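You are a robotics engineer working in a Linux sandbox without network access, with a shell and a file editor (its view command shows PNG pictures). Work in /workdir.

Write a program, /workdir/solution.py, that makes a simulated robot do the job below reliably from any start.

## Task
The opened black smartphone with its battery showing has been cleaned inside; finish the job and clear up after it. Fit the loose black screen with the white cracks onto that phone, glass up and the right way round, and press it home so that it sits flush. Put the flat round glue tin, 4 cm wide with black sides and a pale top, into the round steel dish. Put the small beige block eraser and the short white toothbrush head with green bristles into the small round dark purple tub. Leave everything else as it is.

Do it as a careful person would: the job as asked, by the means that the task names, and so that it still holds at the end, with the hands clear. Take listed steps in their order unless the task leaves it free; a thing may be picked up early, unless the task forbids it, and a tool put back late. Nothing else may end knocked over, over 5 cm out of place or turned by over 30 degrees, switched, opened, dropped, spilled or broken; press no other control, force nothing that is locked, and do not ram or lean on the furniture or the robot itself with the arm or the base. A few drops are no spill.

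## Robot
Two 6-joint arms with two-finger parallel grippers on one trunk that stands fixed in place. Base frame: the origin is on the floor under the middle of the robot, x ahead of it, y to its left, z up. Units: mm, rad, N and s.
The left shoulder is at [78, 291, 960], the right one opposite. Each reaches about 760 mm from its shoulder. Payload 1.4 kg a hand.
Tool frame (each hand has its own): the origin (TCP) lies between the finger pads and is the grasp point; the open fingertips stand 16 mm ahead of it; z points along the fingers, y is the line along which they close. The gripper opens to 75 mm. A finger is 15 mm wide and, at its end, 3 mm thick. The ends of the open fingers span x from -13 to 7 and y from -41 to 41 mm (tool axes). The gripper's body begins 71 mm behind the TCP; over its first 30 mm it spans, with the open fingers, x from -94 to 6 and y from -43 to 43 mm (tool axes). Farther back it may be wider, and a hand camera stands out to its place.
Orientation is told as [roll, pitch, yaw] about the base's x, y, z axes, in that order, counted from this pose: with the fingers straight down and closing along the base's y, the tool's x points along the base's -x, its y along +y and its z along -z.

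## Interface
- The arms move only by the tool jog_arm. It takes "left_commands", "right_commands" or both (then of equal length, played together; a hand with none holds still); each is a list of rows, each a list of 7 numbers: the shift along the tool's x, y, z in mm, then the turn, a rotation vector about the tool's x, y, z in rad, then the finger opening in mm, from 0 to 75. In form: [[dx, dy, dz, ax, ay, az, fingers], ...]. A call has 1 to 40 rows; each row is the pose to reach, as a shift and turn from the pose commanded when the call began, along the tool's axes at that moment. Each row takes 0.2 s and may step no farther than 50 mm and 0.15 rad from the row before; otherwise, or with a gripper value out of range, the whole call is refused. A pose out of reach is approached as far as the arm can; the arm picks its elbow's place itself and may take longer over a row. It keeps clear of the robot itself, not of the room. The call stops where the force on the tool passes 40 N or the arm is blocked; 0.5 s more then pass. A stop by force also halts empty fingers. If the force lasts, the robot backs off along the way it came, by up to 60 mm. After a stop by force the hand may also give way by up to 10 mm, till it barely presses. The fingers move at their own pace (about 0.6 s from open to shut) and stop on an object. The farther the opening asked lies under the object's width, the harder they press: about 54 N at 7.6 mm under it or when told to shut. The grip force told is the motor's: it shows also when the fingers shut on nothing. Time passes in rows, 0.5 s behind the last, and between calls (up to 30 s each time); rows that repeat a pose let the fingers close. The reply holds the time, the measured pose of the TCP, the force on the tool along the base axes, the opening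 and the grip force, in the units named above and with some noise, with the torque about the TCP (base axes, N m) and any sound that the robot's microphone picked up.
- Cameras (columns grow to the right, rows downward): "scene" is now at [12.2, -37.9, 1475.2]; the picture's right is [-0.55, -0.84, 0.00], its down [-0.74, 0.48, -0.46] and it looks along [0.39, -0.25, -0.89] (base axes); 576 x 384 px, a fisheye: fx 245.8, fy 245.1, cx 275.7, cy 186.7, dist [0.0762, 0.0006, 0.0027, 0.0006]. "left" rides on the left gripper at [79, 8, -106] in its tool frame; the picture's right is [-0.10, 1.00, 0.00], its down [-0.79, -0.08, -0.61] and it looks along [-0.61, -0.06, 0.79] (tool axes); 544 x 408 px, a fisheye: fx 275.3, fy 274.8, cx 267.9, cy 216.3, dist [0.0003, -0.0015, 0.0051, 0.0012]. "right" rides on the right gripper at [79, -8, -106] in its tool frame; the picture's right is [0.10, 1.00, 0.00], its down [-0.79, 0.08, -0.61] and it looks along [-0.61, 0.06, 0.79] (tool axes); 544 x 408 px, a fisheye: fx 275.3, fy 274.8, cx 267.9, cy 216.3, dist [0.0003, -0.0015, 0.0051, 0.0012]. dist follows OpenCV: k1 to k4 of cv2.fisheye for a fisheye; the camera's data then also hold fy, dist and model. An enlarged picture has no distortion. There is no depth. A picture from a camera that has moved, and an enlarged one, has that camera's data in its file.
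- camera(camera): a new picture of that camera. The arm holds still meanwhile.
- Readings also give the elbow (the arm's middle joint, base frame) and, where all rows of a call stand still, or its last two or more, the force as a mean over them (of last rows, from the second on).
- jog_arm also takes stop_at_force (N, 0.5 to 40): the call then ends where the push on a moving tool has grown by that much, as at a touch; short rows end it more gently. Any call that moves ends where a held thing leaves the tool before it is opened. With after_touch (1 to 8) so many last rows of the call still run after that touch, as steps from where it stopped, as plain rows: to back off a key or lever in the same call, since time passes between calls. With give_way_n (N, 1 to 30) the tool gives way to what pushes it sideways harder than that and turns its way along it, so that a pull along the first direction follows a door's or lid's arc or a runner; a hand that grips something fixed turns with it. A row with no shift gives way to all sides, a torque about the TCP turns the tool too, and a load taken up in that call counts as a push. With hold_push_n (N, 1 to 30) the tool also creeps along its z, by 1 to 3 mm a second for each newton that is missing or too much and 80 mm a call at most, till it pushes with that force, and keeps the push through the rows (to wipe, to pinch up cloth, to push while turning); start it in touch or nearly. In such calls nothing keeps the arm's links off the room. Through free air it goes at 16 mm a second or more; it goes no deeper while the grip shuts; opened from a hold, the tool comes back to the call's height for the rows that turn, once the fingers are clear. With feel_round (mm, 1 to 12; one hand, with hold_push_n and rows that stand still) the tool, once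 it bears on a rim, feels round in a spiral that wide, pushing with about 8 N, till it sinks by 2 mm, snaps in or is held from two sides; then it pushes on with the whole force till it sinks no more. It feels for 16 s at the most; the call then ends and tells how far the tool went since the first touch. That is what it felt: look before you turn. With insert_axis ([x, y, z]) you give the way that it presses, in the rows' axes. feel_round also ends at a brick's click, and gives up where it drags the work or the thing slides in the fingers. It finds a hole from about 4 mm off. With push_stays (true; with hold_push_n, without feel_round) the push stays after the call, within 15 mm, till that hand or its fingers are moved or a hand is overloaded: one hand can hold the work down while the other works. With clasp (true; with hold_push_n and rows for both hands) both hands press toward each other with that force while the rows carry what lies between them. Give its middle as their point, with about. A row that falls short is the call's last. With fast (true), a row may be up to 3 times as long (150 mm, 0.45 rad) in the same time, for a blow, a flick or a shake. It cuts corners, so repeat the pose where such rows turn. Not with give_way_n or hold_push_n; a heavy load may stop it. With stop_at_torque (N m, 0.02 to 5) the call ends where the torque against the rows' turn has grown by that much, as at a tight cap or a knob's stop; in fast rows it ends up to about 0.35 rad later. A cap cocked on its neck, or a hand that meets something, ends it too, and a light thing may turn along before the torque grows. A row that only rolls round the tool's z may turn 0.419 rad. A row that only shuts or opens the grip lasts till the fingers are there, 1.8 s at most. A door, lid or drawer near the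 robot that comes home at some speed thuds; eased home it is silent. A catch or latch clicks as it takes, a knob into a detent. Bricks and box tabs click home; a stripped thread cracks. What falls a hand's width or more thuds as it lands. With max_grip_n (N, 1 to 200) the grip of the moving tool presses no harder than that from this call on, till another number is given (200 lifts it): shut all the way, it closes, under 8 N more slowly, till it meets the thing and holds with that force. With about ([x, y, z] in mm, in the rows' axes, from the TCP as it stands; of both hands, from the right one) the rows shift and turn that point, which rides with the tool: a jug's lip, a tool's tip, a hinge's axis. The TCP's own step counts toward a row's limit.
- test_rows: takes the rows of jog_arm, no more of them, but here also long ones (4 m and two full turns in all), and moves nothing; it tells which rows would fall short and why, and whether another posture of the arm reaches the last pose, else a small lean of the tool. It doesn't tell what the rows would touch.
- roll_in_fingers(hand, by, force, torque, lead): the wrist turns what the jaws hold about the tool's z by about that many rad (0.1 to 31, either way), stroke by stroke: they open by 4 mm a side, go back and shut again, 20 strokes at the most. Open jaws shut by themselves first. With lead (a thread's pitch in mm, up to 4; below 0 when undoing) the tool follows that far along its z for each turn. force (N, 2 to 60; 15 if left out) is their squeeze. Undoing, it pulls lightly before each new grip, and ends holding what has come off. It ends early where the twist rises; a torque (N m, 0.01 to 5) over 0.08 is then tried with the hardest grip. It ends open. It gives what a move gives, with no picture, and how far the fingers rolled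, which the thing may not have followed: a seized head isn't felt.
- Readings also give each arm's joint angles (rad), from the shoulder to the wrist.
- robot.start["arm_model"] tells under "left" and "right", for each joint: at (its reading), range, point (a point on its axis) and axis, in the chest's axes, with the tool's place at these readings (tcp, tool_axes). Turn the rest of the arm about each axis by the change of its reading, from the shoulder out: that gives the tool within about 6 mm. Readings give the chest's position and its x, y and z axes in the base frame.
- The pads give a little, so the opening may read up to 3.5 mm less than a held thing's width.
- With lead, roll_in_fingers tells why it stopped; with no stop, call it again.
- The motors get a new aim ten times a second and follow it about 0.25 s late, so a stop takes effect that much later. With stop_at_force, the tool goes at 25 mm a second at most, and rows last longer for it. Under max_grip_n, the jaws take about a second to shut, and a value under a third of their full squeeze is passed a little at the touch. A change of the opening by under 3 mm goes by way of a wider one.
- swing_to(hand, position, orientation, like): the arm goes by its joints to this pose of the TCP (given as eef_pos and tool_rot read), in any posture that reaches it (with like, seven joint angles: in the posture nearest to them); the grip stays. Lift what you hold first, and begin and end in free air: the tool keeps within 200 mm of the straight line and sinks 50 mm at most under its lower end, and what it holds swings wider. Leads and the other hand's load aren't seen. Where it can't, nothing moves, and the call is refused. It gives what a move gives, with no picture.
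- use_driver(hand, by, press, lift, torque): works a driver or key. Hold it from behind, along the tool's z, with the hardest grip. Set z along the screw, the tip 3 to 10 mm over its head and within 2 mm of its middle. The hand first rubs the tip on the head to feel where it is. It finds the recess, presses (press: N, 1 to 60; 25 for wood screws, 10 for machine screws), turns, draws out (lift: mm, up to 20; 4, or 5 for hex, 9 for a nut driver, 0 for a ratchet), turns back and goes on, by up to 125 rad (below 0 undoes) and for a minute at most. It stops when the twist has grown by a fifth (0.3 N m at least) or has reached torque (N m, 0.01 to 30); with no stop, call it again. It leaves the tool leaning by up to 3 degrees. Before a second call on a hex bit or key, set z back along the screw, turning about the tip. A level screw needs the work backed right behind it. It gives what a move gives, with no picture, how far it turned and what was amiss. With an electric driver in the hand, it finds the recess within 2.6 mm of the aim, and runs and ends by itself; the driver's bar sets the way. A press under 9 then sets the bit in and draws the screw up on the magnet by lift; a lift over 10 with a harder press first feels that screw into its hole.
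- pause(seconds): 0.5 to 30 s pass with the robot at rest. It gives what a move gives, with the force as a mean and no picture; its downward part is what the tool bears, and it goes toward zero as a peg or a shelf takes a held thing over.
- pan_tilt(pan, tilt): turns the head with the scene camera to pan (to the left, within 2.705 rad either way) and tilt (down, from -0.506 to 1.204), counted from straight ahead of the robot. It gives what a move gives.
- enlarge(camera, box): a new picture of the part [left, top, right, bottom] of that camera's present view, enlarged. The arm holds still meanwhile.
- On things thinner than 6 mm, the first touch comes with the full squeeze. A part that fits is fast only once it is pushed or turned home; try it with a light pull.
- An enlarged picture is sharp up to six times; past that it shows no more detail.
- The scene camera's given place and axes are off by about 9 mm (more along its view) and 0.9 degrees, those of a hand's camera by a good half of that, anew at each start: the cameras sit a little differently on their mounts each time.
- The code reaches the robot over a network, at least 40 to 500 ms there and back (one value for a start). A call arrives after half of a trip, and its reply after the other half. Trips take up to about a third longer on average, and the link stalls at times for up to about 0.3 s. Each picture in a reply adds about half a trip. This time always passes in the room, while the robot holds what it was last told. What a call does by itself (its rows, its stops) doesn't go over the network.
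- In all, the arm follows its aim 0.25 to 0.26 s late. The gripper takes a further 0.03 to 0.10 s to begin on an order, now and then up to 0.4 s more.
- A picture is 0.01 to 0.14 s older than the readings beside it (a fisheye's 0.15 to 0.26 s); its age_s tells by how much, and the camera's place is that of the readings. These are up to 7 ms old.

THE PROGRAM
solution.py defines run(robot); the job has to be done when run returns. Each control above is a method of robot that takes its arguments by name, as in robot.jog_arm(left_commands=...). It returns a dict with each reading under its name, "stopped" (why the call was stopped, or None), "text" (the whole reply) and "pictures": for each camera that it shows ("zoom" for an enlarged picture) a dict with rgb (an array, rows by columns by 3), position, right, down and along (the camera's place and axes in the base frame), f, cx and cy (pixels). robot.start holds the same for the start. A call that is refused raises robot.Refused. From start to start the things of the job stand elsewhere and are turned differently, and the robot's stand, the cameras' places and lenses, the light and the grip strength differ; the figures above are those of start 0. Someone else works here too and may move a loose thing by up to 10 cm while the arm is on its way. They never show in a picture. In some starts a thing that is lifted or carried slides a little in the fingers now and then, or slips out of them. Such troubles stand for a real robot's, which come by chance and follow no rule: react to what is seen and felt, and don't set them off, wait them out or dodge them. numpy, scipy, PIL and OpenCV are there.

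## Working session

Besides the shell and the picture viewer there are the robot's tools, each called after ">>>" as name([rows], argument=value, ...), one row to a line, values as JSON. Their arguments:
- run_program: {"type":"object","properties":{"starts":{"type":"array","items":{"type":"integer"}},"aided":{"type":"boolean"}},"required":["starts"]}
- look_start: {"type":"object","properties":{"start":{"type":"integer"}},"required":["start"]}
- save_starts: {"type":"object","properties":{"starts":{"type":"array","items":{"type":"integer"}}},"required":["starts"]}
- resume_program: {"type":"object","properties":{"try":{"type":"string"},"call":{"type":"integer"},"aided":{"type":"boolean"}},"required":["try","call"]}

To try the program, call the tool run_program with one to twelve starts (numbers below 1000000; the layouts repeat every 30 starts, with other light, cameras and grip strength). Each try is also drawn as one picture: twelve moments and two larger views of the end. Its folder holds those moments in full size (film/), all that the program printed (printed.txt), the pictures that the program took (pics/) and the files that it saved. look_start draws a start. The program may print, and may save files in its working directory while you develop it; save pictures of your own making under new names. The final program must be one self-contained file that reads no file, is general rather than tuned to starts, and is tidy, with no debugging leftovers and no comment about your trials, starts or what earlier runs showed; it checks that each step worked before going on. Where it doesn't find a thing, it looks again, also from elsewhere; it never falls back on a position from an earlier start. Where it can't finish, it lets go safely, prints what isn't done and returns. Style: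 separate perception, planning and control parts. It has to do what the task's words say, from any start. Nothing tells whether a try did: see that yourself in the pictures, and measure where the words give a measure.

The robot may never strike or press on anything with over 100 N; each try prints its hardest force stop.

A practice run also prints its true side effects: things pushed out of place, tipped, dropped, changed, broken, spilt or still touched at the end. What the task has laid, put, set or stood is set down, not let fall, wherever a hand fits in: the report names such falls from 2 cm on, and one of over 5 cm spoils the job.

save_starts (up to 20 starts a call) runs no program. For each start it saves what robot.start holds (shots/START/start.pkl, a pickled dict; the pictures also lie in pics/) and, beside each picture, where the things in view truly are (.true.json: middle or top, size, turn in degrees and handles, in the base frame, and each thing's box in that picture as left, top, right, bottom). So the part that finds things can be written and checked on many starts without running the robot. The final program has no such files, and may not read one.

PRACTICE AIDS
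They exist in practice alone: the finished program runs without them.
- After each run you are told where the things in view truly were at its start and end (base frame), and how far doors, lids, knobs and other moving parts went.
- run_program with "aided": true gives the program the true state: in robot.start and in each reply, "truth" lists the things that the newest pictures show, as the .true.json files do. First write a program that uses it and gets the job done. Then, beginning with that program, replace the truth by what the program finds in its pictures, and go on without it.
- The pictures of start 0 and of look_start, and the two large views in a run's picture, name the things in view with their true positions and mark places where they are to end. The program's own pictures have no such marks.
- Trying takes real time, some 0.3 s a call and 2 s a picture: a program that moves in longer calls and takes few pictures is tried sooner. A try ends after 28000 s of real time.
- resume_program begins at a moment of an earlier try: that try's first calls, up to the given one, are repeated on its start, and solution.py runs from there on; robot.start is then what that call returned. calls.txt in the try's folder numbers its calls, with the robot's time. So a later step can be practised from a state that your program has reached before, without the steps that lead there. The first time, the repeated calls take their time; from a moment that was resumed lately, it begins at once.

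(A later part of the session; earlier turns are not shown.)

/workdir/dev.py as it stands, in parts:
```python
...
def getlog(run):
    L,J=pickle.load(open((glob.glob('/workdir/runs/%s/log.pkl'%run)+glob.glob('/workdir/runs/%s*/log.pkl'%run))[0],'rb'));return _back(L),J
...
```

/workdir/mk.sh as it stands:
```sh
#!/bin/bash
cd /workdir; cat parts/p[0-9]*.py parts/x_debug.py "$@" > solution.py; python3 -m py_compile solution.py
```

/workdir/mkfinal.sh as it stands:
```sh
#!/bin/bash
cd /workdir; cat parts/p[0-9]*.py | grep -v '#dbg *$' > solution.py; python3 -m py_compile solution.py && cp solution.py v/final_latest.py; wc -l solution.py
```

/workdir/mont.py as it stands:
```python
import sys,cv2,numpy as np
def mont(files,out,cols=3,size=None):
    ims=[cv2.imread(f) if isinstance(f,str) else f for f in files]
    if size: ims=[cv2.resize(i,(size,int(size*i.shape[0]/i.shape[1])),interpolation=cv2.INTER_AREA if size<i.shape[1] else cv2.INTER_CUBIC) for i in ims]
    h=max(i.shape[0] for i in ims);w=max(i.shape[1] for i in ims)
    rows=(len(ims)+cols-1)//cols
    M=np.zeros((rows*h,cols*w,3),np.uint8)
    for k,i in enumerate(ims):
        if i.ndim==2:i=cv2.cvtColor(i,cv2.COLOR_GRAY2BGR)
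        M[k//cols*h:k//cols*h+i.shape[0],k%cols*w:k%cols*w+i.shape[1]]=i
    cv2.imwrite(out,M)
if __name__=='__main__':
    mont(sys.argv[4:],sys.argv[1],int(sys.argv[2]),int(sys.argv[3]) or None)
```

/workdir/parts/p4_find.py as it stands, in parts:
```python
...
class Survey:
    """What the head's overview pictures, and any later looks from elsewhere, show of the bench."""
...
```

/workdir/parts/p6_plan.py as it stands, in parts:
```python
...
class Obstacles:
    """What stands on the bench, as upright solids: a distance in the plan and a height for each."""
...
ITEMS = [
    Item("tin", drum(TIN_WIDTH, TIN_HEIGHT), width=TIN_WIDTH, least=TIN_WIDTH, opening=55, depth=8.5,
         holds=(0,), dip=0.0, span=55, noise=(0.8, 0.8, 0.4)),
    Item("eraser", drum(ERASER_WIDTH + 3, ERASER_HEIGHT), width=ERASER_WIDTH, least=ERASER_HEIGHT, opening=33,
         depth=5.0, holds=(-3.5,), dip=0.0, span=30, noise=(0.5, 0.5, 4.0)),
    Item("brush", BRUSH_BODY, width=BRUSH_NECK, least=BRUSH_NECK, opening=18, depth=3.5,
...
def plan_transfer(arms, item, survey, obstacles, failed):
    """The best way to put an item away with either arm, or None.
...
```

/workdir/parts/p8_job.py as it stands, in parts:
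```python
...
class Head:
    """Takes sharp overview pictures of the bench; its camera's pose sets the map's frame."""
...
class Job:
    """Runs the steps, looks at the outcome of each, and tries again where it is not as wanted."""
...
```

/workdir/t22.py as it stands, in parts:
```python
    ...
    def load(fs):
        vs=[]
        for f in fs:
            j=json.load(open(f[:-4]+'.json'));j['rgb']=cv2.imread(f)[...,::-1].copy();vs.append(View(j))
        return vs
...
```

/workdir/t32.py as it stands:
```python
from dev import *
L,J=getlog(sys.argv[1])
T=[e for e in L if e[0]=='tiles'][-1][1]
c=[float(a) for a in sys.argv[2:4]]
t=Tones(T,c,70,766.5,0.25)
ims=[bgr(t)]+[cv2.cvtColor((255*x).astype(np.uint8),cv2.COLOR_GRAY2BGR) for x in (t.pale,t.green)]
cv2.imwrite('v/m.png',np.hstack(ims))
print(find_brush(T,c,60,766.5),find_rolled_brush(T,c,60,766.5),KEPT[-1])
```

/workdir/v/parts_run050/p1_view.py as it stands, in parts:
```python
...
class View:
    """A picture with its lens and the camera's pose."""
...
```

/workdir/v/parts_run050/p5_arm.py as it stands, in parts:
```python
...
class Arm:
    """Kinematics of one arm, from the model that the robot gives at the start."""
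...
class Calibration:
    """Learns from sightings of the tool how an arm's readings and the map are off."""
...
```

>>> run_program(starts=[18,20,21,22,23,24], aided=true)

```text
start 18: the program ran to its end; ended at 311 s after 144 calls; force stops 0; side effects: none; picture: runs/052_start18/film.png
truly, at the start (base frame, mm): cracked phone middle [459.0, -44.0, 766.0], turned -93.0 degrees; UV glue tin middle [465.0, 95.0, 768.0], turned -90.0 degrees; screw dish top [658.0, 35.0, 784.0], turned -90.0 degrees; rubber eraser middle [581.0, -55.0, 773.0], turned -90.0 degrees; screw tub middle [383.0, 92.0, 781.0], turned 170.0 degrees; toothbrush head middle [523.0, 94.0, 769.0], turned -43.0 degrees; abrasive pad middle [408.0, -363.0, 767.0], turned -91.0 degrees; data plug middle [391.0, -330.0, 768.0], turned 165.0 degrees; cracked screen middle [383.0, -40.0, 765.0], turned -92.0 degrees; tape wad middle [391.0, 292.0, 761.0], turned -90.0 degrees; backlight panel middle [476.0, 225.0, 761.0], turned -177.0 degrees; charging port flex middle [534.0, 116.0, 766.0], turned -118.0 degrees; glue crumb middle [397.0, -269.0, 764.0], turned -90.0 degrees; back film middle [469.0, -346.0, 766.0], turned -90.0 degrees; flux syringe plunger middle [437.0, -290.0, 766.0], slid to 0.0 (shut 0.0, open 19.0); phone battery middle [458.0, -54.0, 766.0], turned -93.0 degrees
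truly, at the end (base frame, mm): cracked phone middle [459.0, -44.0, 766.0], turned -93.0 degrees; UV glue tin middle [642.0, 41.0, 790.0], turned -145.0 degrees; screw dish top [658.0, 35.0, 784.0], turned -90.0 degrees; rubber eraser middle [384.0, 90.0, 773.0], turned -63.0 degrees; screw tub middle [383.0, 92.0, 781.0], turned 170.0 degrees; toothbrush head middle [385.0, 107.0, 780.0], turned 155.0 degrees; laminator lid middle [486.0, 452.0, 861.0], turned to -0.0 degrees (shut 0.0, open 100.0); tape wad middle [391.0, 292.0, 761.0], turned -90.0 degrees; contact strip middle [388.0, 279.0, 760.0], turned -90.0 degrees; contact strip middle [393.0, 277.0, 760.0], turned -90.0 degrees; data plug middle [391.0, -330.0, 768.0], turned 165.0 degrees; glue crumb middle [397.0, -269.0, 764.0], turned -90.0 degrees; abrasive pad middle [408.0, -363.0, 767.0], turned -91.0 degrees; flux syringe plunger middle [437.0, -290.0, 766.0], slid to 0.0 (shut 0.0, open 19.0); vacuum laminator middle [485.0, 452.0, 806.0], turned -90.0 degrees; steel spatula middle [408.0, -204.0, 765.0], turned 54.0 degrees
truly, parts that move: flux syringe plunger slides from 0 (shut) to 19 (open) mm: 0 at the start, 0 to 0 on the way, 0 at the end; steel tweezers arm turns from 3 (shut) to 0 (open) degrees: 3 at the start, 3 to 3 on the way, 3 at the end; laminator power switch turns from -12 (shut) to 12 (open) degrees: -12 at the start, -12 to -12 on the way, -12 at the end; laminator lid turns from 0 (shut) to 100 (open) degrees: -0 at the start, -0 to -0 on the way, -0 at the end; laminator start button slides from 0 (shut) to 2 (open) mm: -0 at the start, -0 to -0 on the way, -0 at the end; black tweezers arm turns from 3 (shut) to 0 (open) degrees: 3 at the start, 3 to 3 on the way, 3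 at the end; glue syringe plunger slides from 0 (shut) to 19 (open) mm: 0 at the start, 0 to 0 on the way, 0 at the end
Starting over: the brush has moved
Starting over: dropped brush
The job is done.

start 20: the program ran to its end; ended at 313 s after 126 calls; force stops 0; side effects: none; picture: runs/052_start20/film.png
truly, at the start (base frame, mm): cracked phone middle [459.0, -44.0, 766.0], turned -93.0 degrees; UV glue tin middle [465.0, 95.0, 768.0], turned -90.0 degrees; screw dish top [658.0, 35.0, 784.0], turned -90.0 degrees; rubber eraser middle [581.0, -55.0, 773.0], turned -90.0 degrees; screw tub middle [377.0, 87.0, 780.0], turned 91.0 degrees; toothbrush head middle [523.0, 94.0, 769.0], turned -43.0 degrees; abrasive pad middle [408.0, -363.0, 767.0], turned -91.0 degrees; data plug middle [391.0, -330.0, 768.0], turned 165.0 degrees; tape wad middle [391.0, 292.0, 761.0], turned -90.0 degrees; cracked screen middle [383.0, -40.0, 765.0], turned -92.0 degrees; backlight panel middle [476.0, 225.0, 761.0], turned -177.0 degrees; charging port flex middle [534.0, 116.0, 766.0], turned -118.0 degrees; glue crumb middle [397.0, -269.0, 764.0], turned -90.0 degrees; flux syringe plunger middle [437.0, -290.0, 766.0], slid to 0.0 (shut 0.0, open 19.0); back film middle [469.0, -346.0, 766.0], turned -90.0 degrees; steel tweezers arm middle [463.0, -308.0, 767.0], turned to 3.0 degrees (shut 3.0, open 0.0)
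truly, at the end (base frame, mm): cracked phone middle [459.0, -44.0, 766.0], turned -93.0 degrees; UV glue tin middle [648.0, 30.0, 790.0], turned -106.0 degrees; screw dish top [658.0, 35.0, 784.0], turned -90.0 degrees; rubber eraser middle [379.0, 88.0, 772.0], turned -62.0 degrees; screw tub middle [377.0, 87.0, 780.0], turned 91.0 degrees; toothbrush head middle [373.0, 89.0, 783.0], turned -48.0 degrees; laminator lid middle [486.0, 452.0, 861.0], turned to -0.0 degrees (shut 0.0, open 100.0); tape wad middle [391.0, 292.0, 761.0], turned -90.0 degrees; contact strip middle [388.0, 279.0, 760.0], turned -90.0 degrees; contact strip middle [393.0, 277.0, 760.0], turned -90.0 degrees; data plug middle [391.0, -330.0, 768.0], turned 165.0 degrees; glue crumb middle [397.0, -269.0, 764.0], turned -90.0 degrees; abrasive pad middle [408.0, -363.0, 767.0], turned -91.0 degrees; vacuum laminator middle [485.0, 452.0, 806.0], turned -90.0 degrees; flux syringe plunger middle [437.0, -290.0, 766.0], slid to 0.0 (shut 0.0, open 19.0); steel spatula middle [408.0, -204.0, 765.0], turned 54.0 degrees
truly, parts that move: flux syringe plunger slides from 0 (shut) to 19 (open) mm: 0 at the start, 0 to 0 on the way, 0 at the end; steel tweezers arm turns from 3 (shut) to 0 (open) degrees: 3 at the start, 3 to 3 on the way, 3 at the end; laminator power switch turns from -12 (shut) to 12 (open) degrees: -12 at the start, -12 to -12 on the way, -12 at the end; laminator lid turns from 0 (shut) to 100 (open) degrees: -0 at the start, -0 to -0 on the way, -0 at the end; laminator start button slides from 0 (shut) to 2 (open) mm: -0 at the start, -0 to -0 on the way, -0 at the end; black tweezers arm turns from 3 (shut) to 0 (open) degrees: 3 at the start, 3 to 3 on the way, 3 at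 the end; glue syringe plunger slides from 0 (shut) to 19 (open) mm: 0 at the start, 0 to 0 on the way, 0 at the end
Starting over: dropped brush
The job is done.

start 21: the program ran to its end; ended at 290 s after 127 calls; force stops 0; side effects: none; picture: runs/052_start21/film.png
truly, at the start (base frame, mm): cracked phone middle [409.0, -44.0, 766.0], turned -93.0 degrees; UV glue tin middle [415.0, 95.0, 768.0], turned -90.0 degrees; screw dish top [608.0, 35.0, 784.0], turned -90.0 degrees; rubber eraser middle [531.0, -55.0, 773.0], turned -90.0 degrees; screw tub middle [336.0, 94.0, 781.0], turned -21.0 degrees; toothbrush head middle [473.0, 94.0, 769.0], turned -43.0 degrees; backlight panel middle [426.0, 225.0, 761.0], turned -177.0 degrees; tape wad middle [341.0, 292.0, 761.0], turned -90.0 degrees; charging port flex middle [484.0, 116.0, 766.0], turned -118.0 degrees; cracked screen middle [333.0, -40.0, 765.0], turned -92.0 degrees; abrasive pad middle [358.0, -363.0, 767.0], turned -91.0 degrees; phone battery middle [408.0, -54.0, 766.0], turned -93.0 degrees; lens ring middle [519.0, 113.0, 764.0], turned -90.0 degrees; data plug middle [341.0, -330.0, 768.0], turned 165.0 degrees; round pry pick middle [513.0, 38.0, 764.0], turned -90.0 degrees; camera bezel middle [497.0, 4.0, 764.0], turned -90.0 degrees
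truly, at the end (base frame, mm): cracked phone middle [409.0, -44.0, 766.0], turned -93.0 degrees; UV glue tin middle [588.0, 21.0, 790.0], turned -105.0 degrees; screw dish top [608.0, 35.0, 784.0], turned -90.0 degrees; rubber eraser middle [333.0, 96.0, 773.0], turned -105.0 degrees; screw tub middle [336.0, 93.0, 781.0], turned -21.0 degrees; toothbrush head middle [338.0, 97.0, 788.0], turned -37.0 degrees; laminator lid middle [436.0, 452.0, 861.0], turned to -0.0 degrees (shut 0.0, open 100.0); tape wad middle [341.0, 292.0, 761.0], turned -90.0 degrees; contact strip middle [338.0, 279.0, 760.0], turned -90.0 degrees; contact strip middle [343.0, 277.0, 760.0], turned -90.0 degrees; spray pump middle [635.0, 277.0, 924.0], slid to -0.0 (shut 0.0, open 6.0); vacuum laminator middle [435.0, 452.0, 806.0], turned -90.0 degrees; data plug middle [341.0, -330.0, 768.0], turned 165.0 degrees; glue crumb middle [347.0, -269.0, 764.0], turned -90.0 degrees; abrasive pad middle [358.0, -363.0, 767.0], turned -91.0 degrees; backlight panel middle [426.0, 225.0, 761.0], turned -177.0 degrees
truly, parts that move: laminator power switch turns from -12 (shut) to 12 (open) degrees: -12 at the start, -12 to -12 on the way, -12 at the end; flux syringe plunger slides from 0 (shut) to 19 (open) mm: 0 at the start, 0 to 0 on the way, 0 at the end; steel tweezers arm turns from 3 (shut) to 0 (open) degrees: 3 at the start, 3 to 3 on the way, 3 at the end; laminator lid turns from 0 (shut) to 100 (open) degrees: -0 at the start, -0 to -0 on the way, -0 at the end; laminator start button slides from 0 (shut) to 2 (open) mm: -0 at the start, -0 to -0 on the way, -0 at the end; spray pump slides from 0 (shut) to 6 (open) mm: -0 at the start, -0 to -0 on the way, -0 at the end; black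 tweezers arm turns from 3 (shut) to 0 (open) degrees: 3 at the start, 3 to 3 on the way, 3 at the end; glue syringe plunger slides from 0 (shut) to 19 (open) mm: 0 at the start, 0 to 0 on the way, 0 at the end
Starting over: dropped brush
The job is done.

start 22: the program ran to its end; ended at 262 s after 122 calls; force stops 0; side effects: none; picture: runs/052_start22/film.png
truly, at the start (base frame, mm): cracked phone middle [459.0, -44.0, 766.0], turned -93.0 degrees; UV glue tin middle [465.0, 95.0, 768.0], turned -90.0 degrees; screw dish top [658.0, 35.0, 784.0], turned -90.0 degrees; rubber eraser middle [581.0, -55.0, 773.0], turned -90.0 degrees; screw tub middle [386.0, 97.0, 781.0], turned 155.0 degrees; toothbrush head middle [523.0, 94.0, 769.0], turned -43.0 degrees; cracked screen middle [383.0, -40.0, 765.0], turned -92.0 degrees; tape wad middle [391.0, 292.0, 761.0], turned -90.0 degrees; backlight panel middle [476.0, 225.0, 761.0], turned -177.0 degrees; steel spatula middle [408.0, -204.0, 765.0], turned 54.0 degrees; charging port flex middle [534.0, 116.0, 766.0], turned -118.0 degrees; phone battery middle [458.0, -54.0, 766.0], turned -93.0 degrees; black tweezers arm middle [446.0, -199.0, 767.0], turned to 3.0 degrees (shut 3.0, open 0.0); black tweezers middle [453.0, -195.0, 764.0], turned 29.0 degrees; glue crumb middle [397.0, -269.0, 764.0], turned -90.0 degrees; camera bezel middle [547.0, 4.0, 764.0], turned -90.0 degrees
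truly, at the end (base frame, mm): cracked phone middle [459.0, -44.0, 766.0], turned -93.0 degrees; UV glue tin middle [638.0, 39.0, 790.0], turned -157.0 degrees; screw dish top [658.0, 35.0, 784.0], turned -90.0 degrees; rubber eraser middle [382.0, 95.0, 773.0], turned -66.0 degrees; screw tub middle [380.0, 94.0, 781.0], turned 154.0 degrees; toothbrush head middle [387.0, 106.0, 789.0], turned -33.0 degrees; laminator lid middle [486.0, 452.0, 861.0], turned to -0.0 degrees (shut 0.0, open 100.0); data plug middle [391.0, -331.0, 768.0], turned 165.0 degrees; glue crumb middle [397.0, -269.0, 764.0], turned -90.0 degrees; abrasive pad middle [408.0, -363.0, 767.0], turned -91.0 degrees; flux syringe plunger middle [437.0, -290.0, 766.0], slid to 0.0 (shut 0.0, open 19.0); steel spatula middle [408.0, -204.0, 765.0], turned 54.0 degrees; tape wad middle [391.0, 292.0, 761.0], turned -90.0 degrees; contact strip middle [388.0, 279.0, 760.0], turned -90.0 degrees; steel tweezers arm middle [463.0, -308.0, 767.0], turned to 3.0 degrees (shut 3.0, open 0.0); contact strip middle [394.0, 277.0, 760.0], turned -90.0 degrees
truly, parts that move: black tweezers arm turns from 3 (shut) to 0 (open) degrees: 3 at the start, 3 to 3 on the way, 3 at the end; flux syringe plunger slides from 0 (shut) to 19 (open) mm: 0 at the start, 0 to 0 on the way, 0 at the end; laminator power switch turns from -12 (shut) to 12 (open) degrees: -12 at the start, -12 to -12 on the way, -12 at the end; laminator lid turns from 0 (shut) to 100 (open) degrees: -0 at the start, -0 to -0 on the way, -0 at the end; laminator start button slides from 0 (shut) to 2 (open) mm: -0 at the start, -0 to -0 on the way, -0 at the end; steel tweezers arm turns from 3 (shut) to 0 (open) degrees: 3 at the start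, 3 to 3 on the way, 3 at the end; glue syringe plunger slides from 0 (shut) to 19 (open) mm: 0 at the start, 0 to 0 on the way, 0 at the end
Starting over: dropped brush
The job is done.

start 23: the program ran to its end; ended at 253 s after 117 calls; force stops 0; side effects: none; picture: runs/052_start23/film.png
truly, at the start (base frame, mm): cracked phone middle [409.0, -44.0, 766.0], turned -93.0 degrees; UV glue tin middle [415.0, 95.0, 768.0], turned -90.0 degrees; screw dish top [608.0, 35.0, 784.0], turned -90.0 degrees; rubber eraser middle [531.0, -55.0, 773.0], turned -90.0 degrees; screw tub middle [340.0, 99.0, 780.0], turned -90.0 degrees; toothbrush head middle [473.0, 94.0, 769.0], turned -43.0 degrees; cracked screen middle [333.0, -40.0, 765.0], turned -92.0 degrees; tape wad middle [341.0, 292.0, 761.0], turned -90.0 degrees; steel spatula middle [358.0, -204.0, 765.0], turned 54.0 degrees; backlight panel middle [426.0, 225.0, 761.0], turned -177.0 degrees; phone battery middle [408.0, -54.0, 766.0], turned -93.0 degrees; black tweezers arm middle [396.0, -199.0, 767.0], turned to 3.0 degrees (shut 3.0, open 0.0); black tweezers middle [403.0, -195.0, 764.0], turned 29.0 degrees; glue syringe plunger middle [417.0, -208.0, 766.0], slid to 0.0 (shut 0.0, open 19.0); glue syringe middle [449.0, -189.0, 766.0], turned -150.0 degrees; glue crumb middle [347.0, -269.0, 764.0], turned -90.0 degrees
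truly, at the end (base frame, mm): cracked phone middle [409.0, -44.0, 766.0], turned -93.0 degrees; UV glue tin middle [588.0, 42.0, 790.0], turned -155.0 degrees; screw dish top [608.0, 35.0, 784.0], turned -90.0 degrees; rubber eraser middle [340.0, 99.0, 773.0], turned -63.0 degrees; screw tub middle [340.0, 99.0, 780.0], turned -90.0 degrees; toothbrush head middle [342.0, 103.0, 783.0], turned -39.0 degrees; laminator lid middle [436.0, 452.0, 861.0], turned to -0.0 degrees (shut 0.0, open 100.0); data plug middle [341.0, -331.0, 768.0], turned 165.0 degrees; tape wad middle [341.0, 292.0, 761.0], turned -90.0 degrees; contact strip middle [338.0, 279.0, 760.0], turned -90.0 degrees; contact strip middle [344.0, 277.0, 760.0], turned -90.0 degrees; spray pump middle [635.0, 277.0, 924.0], slid to -0.0 (shut 0.0, open 6.0); glue crumb middle [347.0, -269.0, 764.0], turned -90.0 degrees; abrasive pad middle [358.0, -363.0, 767.0], turned -91.0 degrees; vacuum laminator middle [435.0, 452.0, 806.0], turned -90.0 degrees; flux syringe plunger middle [387.0, -290.0, 766.0], slid to 0.0 (shut 0.0, open 19.0)
truly, parts that move: black tweezers arm turns from 3 (shut) to 0 (open) degrees: 3 at the start, 3 to 3 on the way, 3 at the end; glue syringe plunger slides from 0 (shut) to 19 (open) mm: 0 at the start, 0 to 0 on the way, 0 at the end; flux syringe plunger slides from 0 (shut) to 19 (open) mm: 0 at the start, 0 to 0 on the way, 0 at the end; laminator lid turns from 0 (shut) to 100 (open) degrees: -0 at the start, -0 to -0 on the way, -0 at the end; laminator power switch turns from -12 (shut) to 12 (open) degrees: -12 at the start, -12 to -12 on the way, -12 at the end; laminator start button slides from 0 (shut) to 2 (open) mm: -0 at the start, -0 to -0 on the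 way, -0 at the end; spray pump slides from 0 (shut) to 6 (open) mm: -0 at the start, -0 to -0 on the way, -0 at the end; steel tweezers arm turns from 3 (shut) to 0 (open) degrees: 3 at the start, 3 to 3 on the way, 3 at the end
Starting over: dropped brush
The job is done.

start 24: the program ran to its end; ended at 501 s after 160 calls; force stops 0; side effects: none; picture: runs/052_start24/film.png
truly, at the start (base frame, mm): cracked phone middle [459.0, 6.0, 766.0], turned -93.0 degrees; UV glue tin middle [465.0, 145.0, 768.0], turned -90.0 degrees; screw dish top [658.0, 85.0, 784.0], turned -90.0 degrees; rubber eraser middle [581.0, -5.0, 773.0], turned -90.0 degrees; screw tub middle [390.0, 149.0, 780.0], turned -90.0 degrees; toothbrush head middle [523.0, 144.0, 769.0], turned -43.0 degrees; tape wad middle [391.0, 342.0, 761.0], turned -90.0 degrees; backlight panel middle [476.0, 275.0, 761.0], turned -177.0 degrees; laminator power switch middle [347.0, 475.0, 809.0], turned to -12.0 degrees (shut -12.0, open 12.0); abrasive pad middle [408.0, -313.0, 767.0], turned -91.0 degrees; data plug middle [391.0, -280.0, 768.0], turned 165.0 degrees; charging port flex middle [534.0, 166.0, 766.0], turned -118.0 degrees; cracked screen middle [383.0, 10.0, 765.0], turned -92.0 degrees; laminator start button middle [350.0, 520.0, 810.0], slid to -0.0 (shut 0.0, open 2.0); back film middle [469.0, -296.0, 766.0], turned -90.0 degrees; laminator lid middle [486.0, 502.0, 861.0], turned to -0.0 degrees (shut 0.0, open 100.0)
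truly, at the end (base frame, mm): cracked phone middle [459.0, 6.0, 766.0], turned -93.0 degrees; UV glue tin middle [641.0, 86.0, 790.0], turned -167.0 degrees; screw dish top [658.0, 85.0, 784.0], turned -90.0 degrees; rubber eraser middle [399.0, 152.0, 778.0], turned -79.0 degrees; screw tub middle [390.0, 149.0, 780.0], turned -90.0 degrees; toothbrush head middle [441.0, 166.0, 786.0], turned -13.0 degrees; laminator power switch middle [347.0, 475.0, 809.0], turned to -12.0 degrees (shut -12.0, open 12.0); laminator lid middle [486.0, 502.0, 861.0], turned to -0.0 degrees (shut 0.0, open 100.0); contact strip middle [388.0, 329.0, 760.0], turned -90.0 degrees; tape wad middle [391.0, 342.0, 761.0], turned -90.0 degrees; laminator start button middle [350.0, 520.0, 810.0], slid to -0.0 (shut 0.0, open 2.0); data plug middle [391.0, -280.0, 768.0], turned 165.0 degrees; abrasive pad middle [408.0, -313.0, 767.0], turned -91.0 degrees; glue crumb middle [397.0, -219.0, 764.0], turned -90.0 degrees; film tab middle [447.0, 236.0, 760.0], turned -90.0 degrees
truly, parts that move: laminator power switch turns from -12 (shut) to 12 (open) degrees: -12 at the start, -12 to -12 on the way, -12 at the end; laminator start button slides from 0 (shut) to 2 (open) mm: -0 at the start, -0 to -0 on the way, -0 at the end; laminator lid turns from 0 (shut) to 100 (open) degrees: -0 at the start, -0 to -0 on the way, -0 at the end; flux syringe plunger slides from 0 (shut) to 19 (open) mm: 0 at the start, 0 to 0 on the way, 0 at the end; steel tweezers arm turns from 3 (shut) to 0 (open) degrees: 3 at the start, 3 to 3 on the way, 3 at the end; black tweezers arm turns from 3 (shut) to 0 (open) degrees: 3 at the start, 3 to 3 on the way, 3 at the end; glue syringe plunger slides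 from 0 (shut) to 19 (open) mm: 0 at the start, 0 to 0 on the way, 0 at the end; three key slides from 0 (shut) to 1 (open) mm: -0 at the start, -0 to -0 on the way, -0 at the end
Starting over: the tin has moved
Starting over: stopped in row 12 (left hand): the held thing left the tool; the commanded pose is now the measured one
Starting over: stopped in row 20 (left hand): the held thing left the tool; the commanded pose is now the measured one
Starting over: stopped in row 13 (left hand): the held thing left the tool; the commanded pose is now the measured one
Not done: the brush is not in the tub
```

```bash
cd /workdir && grep -v '^locate\|^  cal' runs/052_start24/say.txt | sed -n '/PLAN eraser/,$p' | cut -c1-220 | head -70; python3 t32.py 052_start24 420 160
```

```text
PLAN eraser ('left', np.float64(-0.52), 0.6, 0, -3.5, 33)
sight eraser d [-3.5 -0.1  4.2] mis 0.4
close [ 0.   1.3 -0. ]
bare 0.0
at grip [ 0.7 -0.4  0.2] toe [589.9  -5.  770.6] eraser=([581, -5, 773], -90, 7, [767, 779])
width 26.7 eraser=([581, -5, 773], -90, 7, [767, 779])
!! 211.7 stopped in row 20 (left hand): the held thing left the tool; the commanded pose is now the measured one ['stopped in row 20 (left hand): the held thing left the tool; the commanded pose is now the measured one']
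HALTED stopped in row 20 (left hand): the held thing left the tool; the commanded pose is now the measured one
SURVEY screen [395  11 766  88] phone [471   7 770  86] tin [674  88 774   0] brush [534 146 766 -42] tub [403 149 797   0] dish [669  84 812   0]
  scores eraser 0.73 eraser 0.69 slab screen 0.81/0.97 slab phone 0.76/1.00 tin 0.93 eraser 0.10 fallen_eraser 0.32 brush 0.82 tub 0.63 dish 0.46 tin 0.87 in_eraser 0.81 in_brush 0.00 back 0.03
perch False
PLAN brush ('left', 0, 0.5, 0, -2, 18)
sight brush d [ 0.7 -1.5  1. ] mis 0.8
close [0.2 0.2 0. ]
bare 0.01
at grip [-0.3  0.3 -0.2] toe [533.6 146.5 764.3] brush=([523, 144, 769], -43, 0, [763, 776])
width 5.3 brush=([525, 144, 770], -43, 3, [763, 776])
!! 253.5 stopped in row 13 (left hand): the held thing left the tool; the commanded pose is now the measured one ['stopped in row 13 (left hand): the held thing left the tool; the commanded pose is now the measured one']
HALTED stopped in row 13 (left hand): the held thing left the tool; the commanded pose is now the measured one
changed 0.0
SURVEY screen [395  11 766  88] phone [471   7 770  86] tin [674  88 774   0] tub [403 149 797   0] dish [669  84 812   0]
  scores brush 0.81 brush 0.82 slab screen 0.81/0.97 slab phone 0.76/1.00 tin 0.92 eraser 0.09 fallen_eraser 0.32 brush 0.24 by_back 0.45 fallen_brush 0.61 tub 0.63 dish 0.46 tin 0.87 in_eraser 0.80 in_brush 0.00 back 0.
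changed 0.0
SURVEY screen [395  11 766  88] phone [471   7 770  86] tin [674  88 774   0] tub [403 149 797   0] dish [669  84 812   0]
  scores slab screen 0.81/0.97 slab phone 0.76/1.00 tin 0.92 eraser 0.09 fallen_eraser 0.31 brush 0.24 by_back 0.45 fallen_brush 0.61 tub 0.63 dish 0.46 tin 0.87 in_eraser 0.80 in_brush 0.00 back 0.03
SURVEY screen [395  11 766  88] phone [471   7 770  86] tin [674  88 774   0] tub [403 149 797   0] dish [669  84 812   0]
  scores slab phone 0.74/1.00 slab screen 0.51/0.66 eraser 0.23 fallen_eraser 0.25 brush 0.22 by_back 0.32 fallen_brush 0.41 tin 0.01 fallen_tin 0.01 in_eraser 0.81 in_brush 0.00 back 0.04
SURVEY screen [395  11 766  88] phone [471   7 770  86] tin [674  88 774   0] tub [403 149 797   0] dish [669  84 812   0]
  scores eraser 0.24 fallen_eraser 0.11 brush 0.28 by_back 0.29 fallen_brush 0.29 tin 0.27 fallen_tin 0.19 in_eraser 0.86 in_brush 0.00 back 0.08
SURVEY screen [395  11 766  88] phone [471   7 770  86] tin [674  88 774   0] tub [403 149 797   0] dish [669  84 812   0]
  scores slab phone 0.88/1.00 slab screen 0.52/0.64 eraser 0.28 fallen_eraser 0.28 brush 0.26 by_back 0.24 fallen_brush 0.37 tin 0.02 fallen_tin 0.03 in_eraser 0.71 in_brush 0.00 back 0.00
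changed 0.0
changed 0.12
changed 0.0
changed 0.0
SURVEY screen [395  11 766  88] phone [471   7 770  86] tin [674  88 774   0] tub [403 149 797   0] dish [669  84 812   0] eraser [418 173 772   0]
  scores slab screen 0.53/0.64 slab phone 0.52/1.00 eraser 0.30 fallen_eraser 0.51 brush 0.41 by_back 0.43 fallen_brush 0.62 tin 0.02 fallen_tin 0.01 in_eraser 1.18 in_brush 0.00 back 0.00
SURVEY screen [395  11 766  88] phone [471   7 770  86] tin [674  88 774   0] tub [403 149 797   0] dish [669  84 812   0] eraser [418 173 772   0]
  scores slab screen 0.59/1.00 brush 0.22 by_back 0.35 fallen_brush 0.44 tin 0.01 fallen_tin 0.01 in_eraser 0.00 in_brush 0.00 back 0.03
SURVEY screen [395  11 766  88] phone [471   7 770  86] tin [674  88 774   0] tub [403 149 797   0] dish [669  84 812   0] eraser [418 173 772   0]
  scores slab phone 0.89/1.00 slab screen 0.53/0.66 brush 0.30 by_back 0.35 fallen_brush 0.44 tin 0.05 fallen_tin 0.03 in_eraser 2.93 in_brush 0.00 back 0.03
changed 0.0
SURVEY screen [395  11 766  88] phone [471   7 770  86] tin [674  88 774   0] tub [403 149 797   0] dish [669  84 812   0]
  scores slab screen 0.81/0.97 slab phone 0.76/1.00 tin 0.92 eraser 0.09 fallen_eraser 0.32 brush 0.24 by_back 0.45 fallen_brush 0.60 tub 0.63 dish 0.46 tin 0.87 in_eraser 0.80 in_brush 0.00 back 0.03
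SURVEY screen [395  11 766  88] phone [471   7 770  86] tin [674  88 774   0] tub [403 149 797   0] dish [669  84 812   0]
  scores slab phone 0.75/1.00 eraser 0.22 fallen_eraser 0.20 brush 0.23 by_back 0.30 fallen_brush 0.44 tin 0.01 fallen_tin 0.01 in_eraser 0.79 in_brush 0.00 back 0.03
SURVEY screen [395  11 766  88] phone [471   7 770  86] tin [674  88 774   0] tub [403 149 797   0] dish [669  84 812   0]
  scores eraser 0.24 fallen_eraser 0.18 brush 0.27 by_back 0.27 fallen_brush 0.27 tin 0.28 fallen_tin 0.17 in_eraser 0.84 in_brush 0.00 back 0.07
SURVEY screen [395  11 766  88] phone [471   7 770  86] tin [674  88 774   0] tub [403 149 797   0] dish [669  84 812   0]
  scores slab phone 0.87/1.00 slab screen 0.52/0.64 eraser 0.27 fallen_eraser 0.26 brush 0.23 by_back 0.25 fallen_brush 0.37 tin 0.02 fallen_tin 0.04 in_eraser 0.73 in_brush 0.00 back 0.00
changed 0.12
changed 0.0
changed 0.0
SURVEY screen [395  11 766  88] phone [471   7 770  86] tin [674  88 774   0] tub [403 149 797   0] dish [669  84 812   0] eraser [418 173 772   0]
  scores slab phone 0.51/1.00 eraser 0.32 fallen_eraser 0.50 brush 0.42 by_back 0.43 fallen_brush 0.62 tin 0.01 fallen_tin 0.01 in_eraser 1.23 in_brush 0.00 back 0.00
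SURVEY screen [395  11 766  88] phone [471   7 770  86] tin [674  88 774   0] tub [403 149 797   0] dish [669  84 812   0] eraser [418 173 772   0]
  scores slab screen 0.60/1.00 brush 0.20 by_back 0.38 fallen_brush 0.47 tin 0.01 fallen_tin 0.01 in_eraser 0.00 in_brush 0.00 back 0.03
SURVEY screen [395  11 766  88] phone [471   7 770  86] tin [674  88 774   0] tub [403 149 797   0] dish [669  84 812   0] eraser [418 173 772   0]
  scores slab phone 0.88/1.00 slab screen 0.53/0.66 brush 0.26 by_back 0.34 fallen_brush 0.46 tin 0.04 fallen_tin 0.03 in_eraser 2.77 in_brush 0.00 back 0.04
(array([[  0.643,   0.766,   0.   , 463.2  ],
       [ -0.766,   0.643,   0.   , 176.3  ],
       [  0.   ,   0.   ,   1.   , 766.5  ],
       [  0.   ,   0.   ,   0.   ,   1.   ]]), 0.24285383522510529) (array([[  0.883,   0.469,   0.   , 463.5  ],
       [ -0.469,   0.883,   0.   , 177.4  ],
       [  0.   ,   0.   ,   1.   , 766.5  ],
       [  0.   ,   0.   ,   0.   ,   1.   ]]), 0.13607753813266754) ('find', 'by_back', None, 0.13607753813266754)
```

View /workdir/v/m.png

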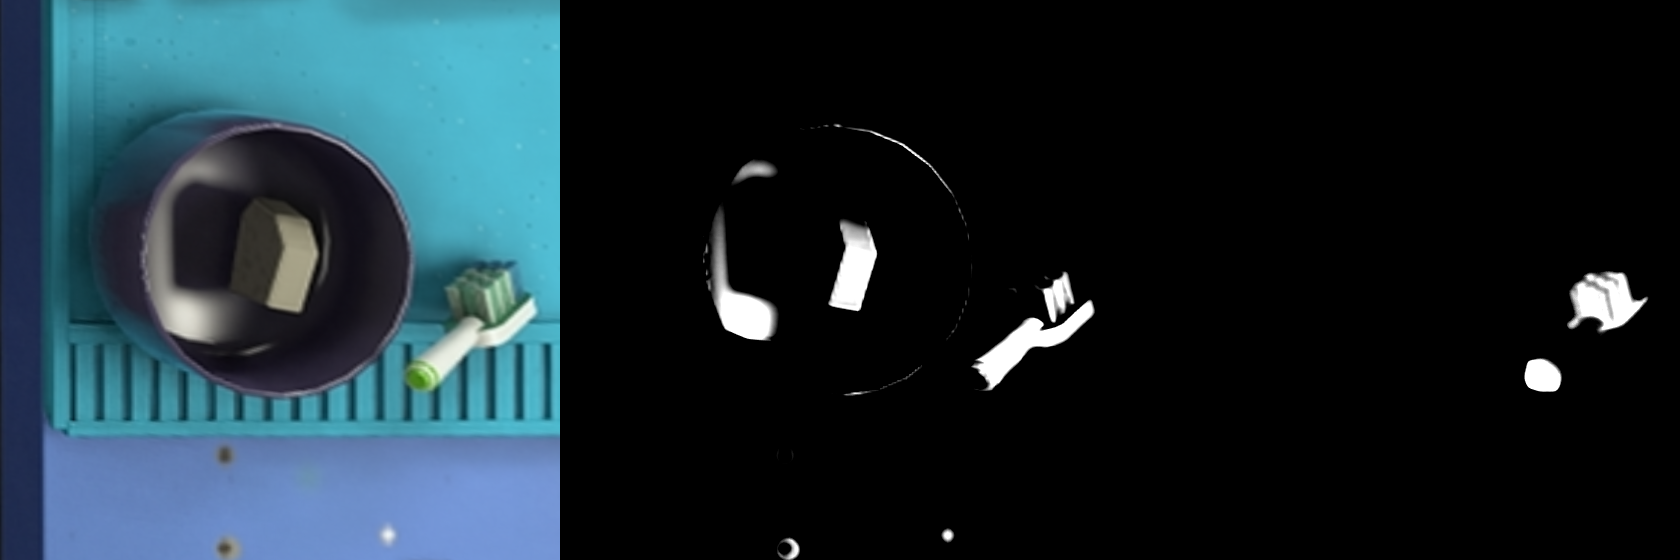

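```bash
cd /workdir && ls shots | head -40 | tr '\n' ' '; cat > t33.py <<'E'
from dev import *
L,J=getlog('051_start18')
T=[e for e in L if e[0]=='tiles']
s0=Survey(T[0][1]);s=Survey(T[-1][1],(s0.first_colours,s0.first_things))
st=pickle.load(open('shots/%s/start.pkl'%sys.argv[1],'rb'))
arms={h:Calibration(Arm(st,h)).arm for h in('left','right')}
t0=time.time()
p=plan_transfer(arms,ITEMS[2],s,Obstacles(s,'brush'),[])
print(time.time()-t0,p and (p.side,p.item.opening,p.hold,p.grip_yaw,p.grip_tilt,p.merit))
E
python3 t33.py 0; cat runs/051_start18/calls.txt | tail -32 | cut -c1-120
```

```text
0 1 10 11 12 13 14 15 16 17 18 19 2 20 21 22 23 24 25 26 27 28 29 3 4 5 6 7 8 9 0.42189836502075195 ('right', 14, -2, 3.141592653589793, 0.78, np.float64(-7.9370679077561945))
108 243.7 s jog_arm
109 243.8 s enlarge
110 244.0 s enlarge
111 244.2 s enlarge
112 244.3 s enlarge
113 244.5 s enlarge
114 244.7 s enlarge
115 259.0 s jog_arm
116 259.1 s camera
117 262.6 s jog_arm
118 262.8 s camera
119 265.1 s jog_arm
120 266.3 s jog_arm
121 268.1 s jog_arm
122 269.4 s jog_arm
123 270.6 s jog_arm
124 271.8 s jog_arm
125 273.0 s jog_arm
126 273.1 s camera
127 275.6 s jog_arm
128 279.5 s jog_arm
129 281.1 s jog_arm
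130 282.9 s jog_arm
131 284.5 s jog_arm
132 286.1 s jog_arm
133 293.4 s jog_arm
134 293.5 s enlarge
135 293.7 s enlarge
136 293.8 s enlarge
137 294.0 s enlarge
138 294.2 s enlarge
139 294.4 s enlarge
```

```bash
cd /workdir && cat > mkresume.sh <<'E'
#!/bin/bash
# usage: mkresume.sh RUN START
cd /workdir
cat > x_resume.py <<F

_run1=run
def run(robot):
    st=pickle.load(open('/workdir/shots/$2/start.pkl','rb'))
    old=pickle.load(open('/workdir/runs/$1/log.pkl','rb'))[0]
    def _v(a):
        v=View.__new__(View);v.__dict__.update(a['_view']);return v
    tiles=[_v(a) for a in [e for e in old if e[0]=='tiles'][0][1]]
    new=dict(st);new.update(robot.pause(seconds=0.5));new['pictures']={h:robot.camera(camera=h)['pictures'][h] for h in('left','right')}
    class R:
        start=new
        def __getattr__(s,n): return getattr(robot,n)
    _init=Head.__init__
    def init(self,rb):
        _init(self,rb);s=Survey(tiles);self.first=s.first_colours,s.first_things;self.wide.pose=tiles[0].pose
    Head.__init__=init
    Job.fit_screen=lambda self: True
    _run1(R())
F
./mk.sh x_resume.py
E
chmod +x mkresume.sh; ./mkresume.sh 051_start18 18
```

```text
(no output)
```

>>> resume_program(try="051_start18", call=139, aided=true)

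```text
start 18: the program ran to its end; ended at 456 s after 75 calls; force stops 0; side effects: none; picture: runs/053_start18/film.png
truly, at the start (base frame, mm): cracked phone middle [459.0, -44.0, 766.0], turned -93.0 degrees; UV glue tin middle [465.0, 95.0, 768.0], turned -90.0 degrees; screw dish top [658.0, 35.0, 784.0], turned -90.0 degrees; rubber eraser middle [581.0, -55.0, 773.0], turned -90.0 degrees; screw tub middle [383.0, 92.0, 781.0], turned 170.0 degrees; toothbrush head middle [523.0, 94.0, 769.0], turned -43.0 degrees; abrasive pad middle [408.0, -363.0, 767.0], turned -91.0 degrees; data plug middle [391.0, -330.0, 768.0], turned 165.0 degrees; cracked screen middle [383.0, -40.0, 765.0], turned -92.0 degrees; tape wad middle [391.0, 292.0, 761.0], turned -90.0 degrees; backlight panel middle [476.0, 225.0, 761.0], turned -177.0 degrees; charging port flex middle [534.0, 116.0, 766.0], turned -118.0 degrees; glue crumb middle [397.0, -269.0, 764.0], turned -90.0 degrees; back film middle [469.0, -346.0, 766.0], turned -90.0 degrees; flux syringe plunger middle [437.0, -290.0, 766.0], slid to 0.0 (shut 0.0, open 19.0); phone battery middle [458.0, -54.0, 766.0], turned -93.0 degrees
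truly, at the end (base frame, mm): cracked phone middle [459.0, -46.0, 766.0], turned -94.0 degrees; UV glue tin middle [639.0, 42.0, 790.0], turned -160.0 degrees; screw dish top [658.0, 35.0, 784.0], turned -90.0 degrees; rubber eraser middle [385.0, 91.0, 773.0], turned -65.0 degrees; screw tub middle [383.0, 92.0, 781.0], turned 170.0 degrees; toothbrush head middle [384.0, 97.0, 786.0], turned 126.0 degrees; laminator lid middle [486.0, 452.0, 861.0], turned to -0.0 degrees (shut 0.0, open 100.0); data plug middle [391.0, -330.0, 768.0], turned 165.0 degrees; tape wad middle [391.0, 292.0, 761.0], turned -90.0 degrees; glue crumb middle [397.0, -269.0, 764.0], turned -90.0 degrees; abrasive pad middle [408.0, -363.0, 767.0], turned -91.0 degrees; flux syringe plunger middle [437.0, -290.0, 766.0], slid to 0.0 (shut 0.0, open 19.0); steel spatula middle [408.0, -204.0, 765.0], turned 54.0 degrees; vacuum laminator middle [485.0, 452.0, 806.0], turned -90.0 degrees; steel tweezers arm middle [463.0, -308.0, 767.0], turned to 3.0 degrees (shut 3.0, open 0.0)
truly, parts that move: flux syringe plunger slides from 0 (shut) to 19 (open) mm: 0 at the start, 0 to 0 on the way, 0 at the end; steel tweezers arm turns from 3 (shut) to 0 (open) degrees: 3 at the start, 3 to 3 on the way, 3 at the end; laminator power switch turns from -12 (shut) to 12 (open) degrees: -12 at the start, -12 to -12 on the way, -12 at the end; laminator lid turns from 0 (shut) to 100 (open) degrees: -0 at the start, -0 to -0 on the way, -0 at the end; laminator start button slides from 0 (shut) to 2 (open) mm: -0 at the start, -0 to -0 on the way, -0 at the end; black tweezers arm turns from 3 (shut) to 0 (open) degrees: 3 at the start, 3 to 3 on the way, 3 at the end; glue syringe plunger slides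 from 0 (shut) to 19 (open) mm: 0 at the start, 0 to 0 on the way, 0 at the end
Starting over: the fingers missed the brush
The job is done.
```

```bash
cd /workdir && ./mkfinal.sh && awk 'length>120' solution.py; grep -n 'KEEP\|SAY\|dbg\|TRACE' solution.py; python3 -m pyflakes solution.py 2>&1 | head; rm -rf v/parts_run054; cp -r parts v/parts_run054; cat endcheck.py
```

```text
1972 solution.py
python3.13: No module named pyflakes
import sys,json,re
from dev import *
def SAY(*a): pass
rows=[]
for d in sorted(sum([glob.glob('/workdir/runs/%s*'%a if '_' in a else '/workdir/runs/%s_start*'%a) for a in sys.argv[1:]],[]),key=lambda d:int(d.split('start')[1])):
    fs=sorted(glob.glob(d+'/pics/*_zoom.png'))
    def load(fs):
        vs=[]
        for f in fs:
            j=json.load(open(f[:-4]+'.json'));j['rgb']=cv2.imread(f)[...,::-1].copy();vs.append(View(j))
        return vs
    heads=[f for f in fs if json.load(open(f[:-4]+'.json'))['position'][2]>1400]
    first,last=load(heads[:6]),load(heads[-6:])
    ph=find_slabs(first,Survey.CENTRE,Survey.HALF,12)['phone']
    P=laid_flat(ph,PHONE_TOP)@inverse(ph)@first[0].pose
    for v in first+last: v.pose=P
    ph=laid_flat(ph,PHONE_TOP)
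    tub=find('tub',first,Survey.CENTRE,Survey.HALF);dish=find('dish',first,Survey.CENTRE,Survey.HALF)
    ims=[]
    for F,half,g in ((ph,(45,90),0.6),(tub,(45,45),0.6*.999),(dish,(81,81),1.08)):
        p=Plan(last,F[:3,3],half,F[2,3],g*0.8)
        im=np.clip(p.rgb,0,255)[...,::-1];im=(255*(im/255)**(0.6 if F is tub else .85)).astype(np.uint8)
        im=np.ascontiguousarray(im.transpose(1,0,2)[::-1,::-1]);im=cv2.resize(im,(int(im.shape[1]*150/im.shape[0]),150),interpolation=cv2.INTER_AREA);ims.append(im)
    r=np.hstack(ims);r=cv2.resize(r,(600,150));cv2.putText(r,d.split('start')[1],(2,14),0,.55,(0,0,255),2);rows.append(r)
if len(rows)%2: rows.append(rows[0]*0)
cv2.imwrite('v/m.png',np.vstack([np.hstack(rows[i:i+2]) for i in range(0,len(rows),2)]))
```

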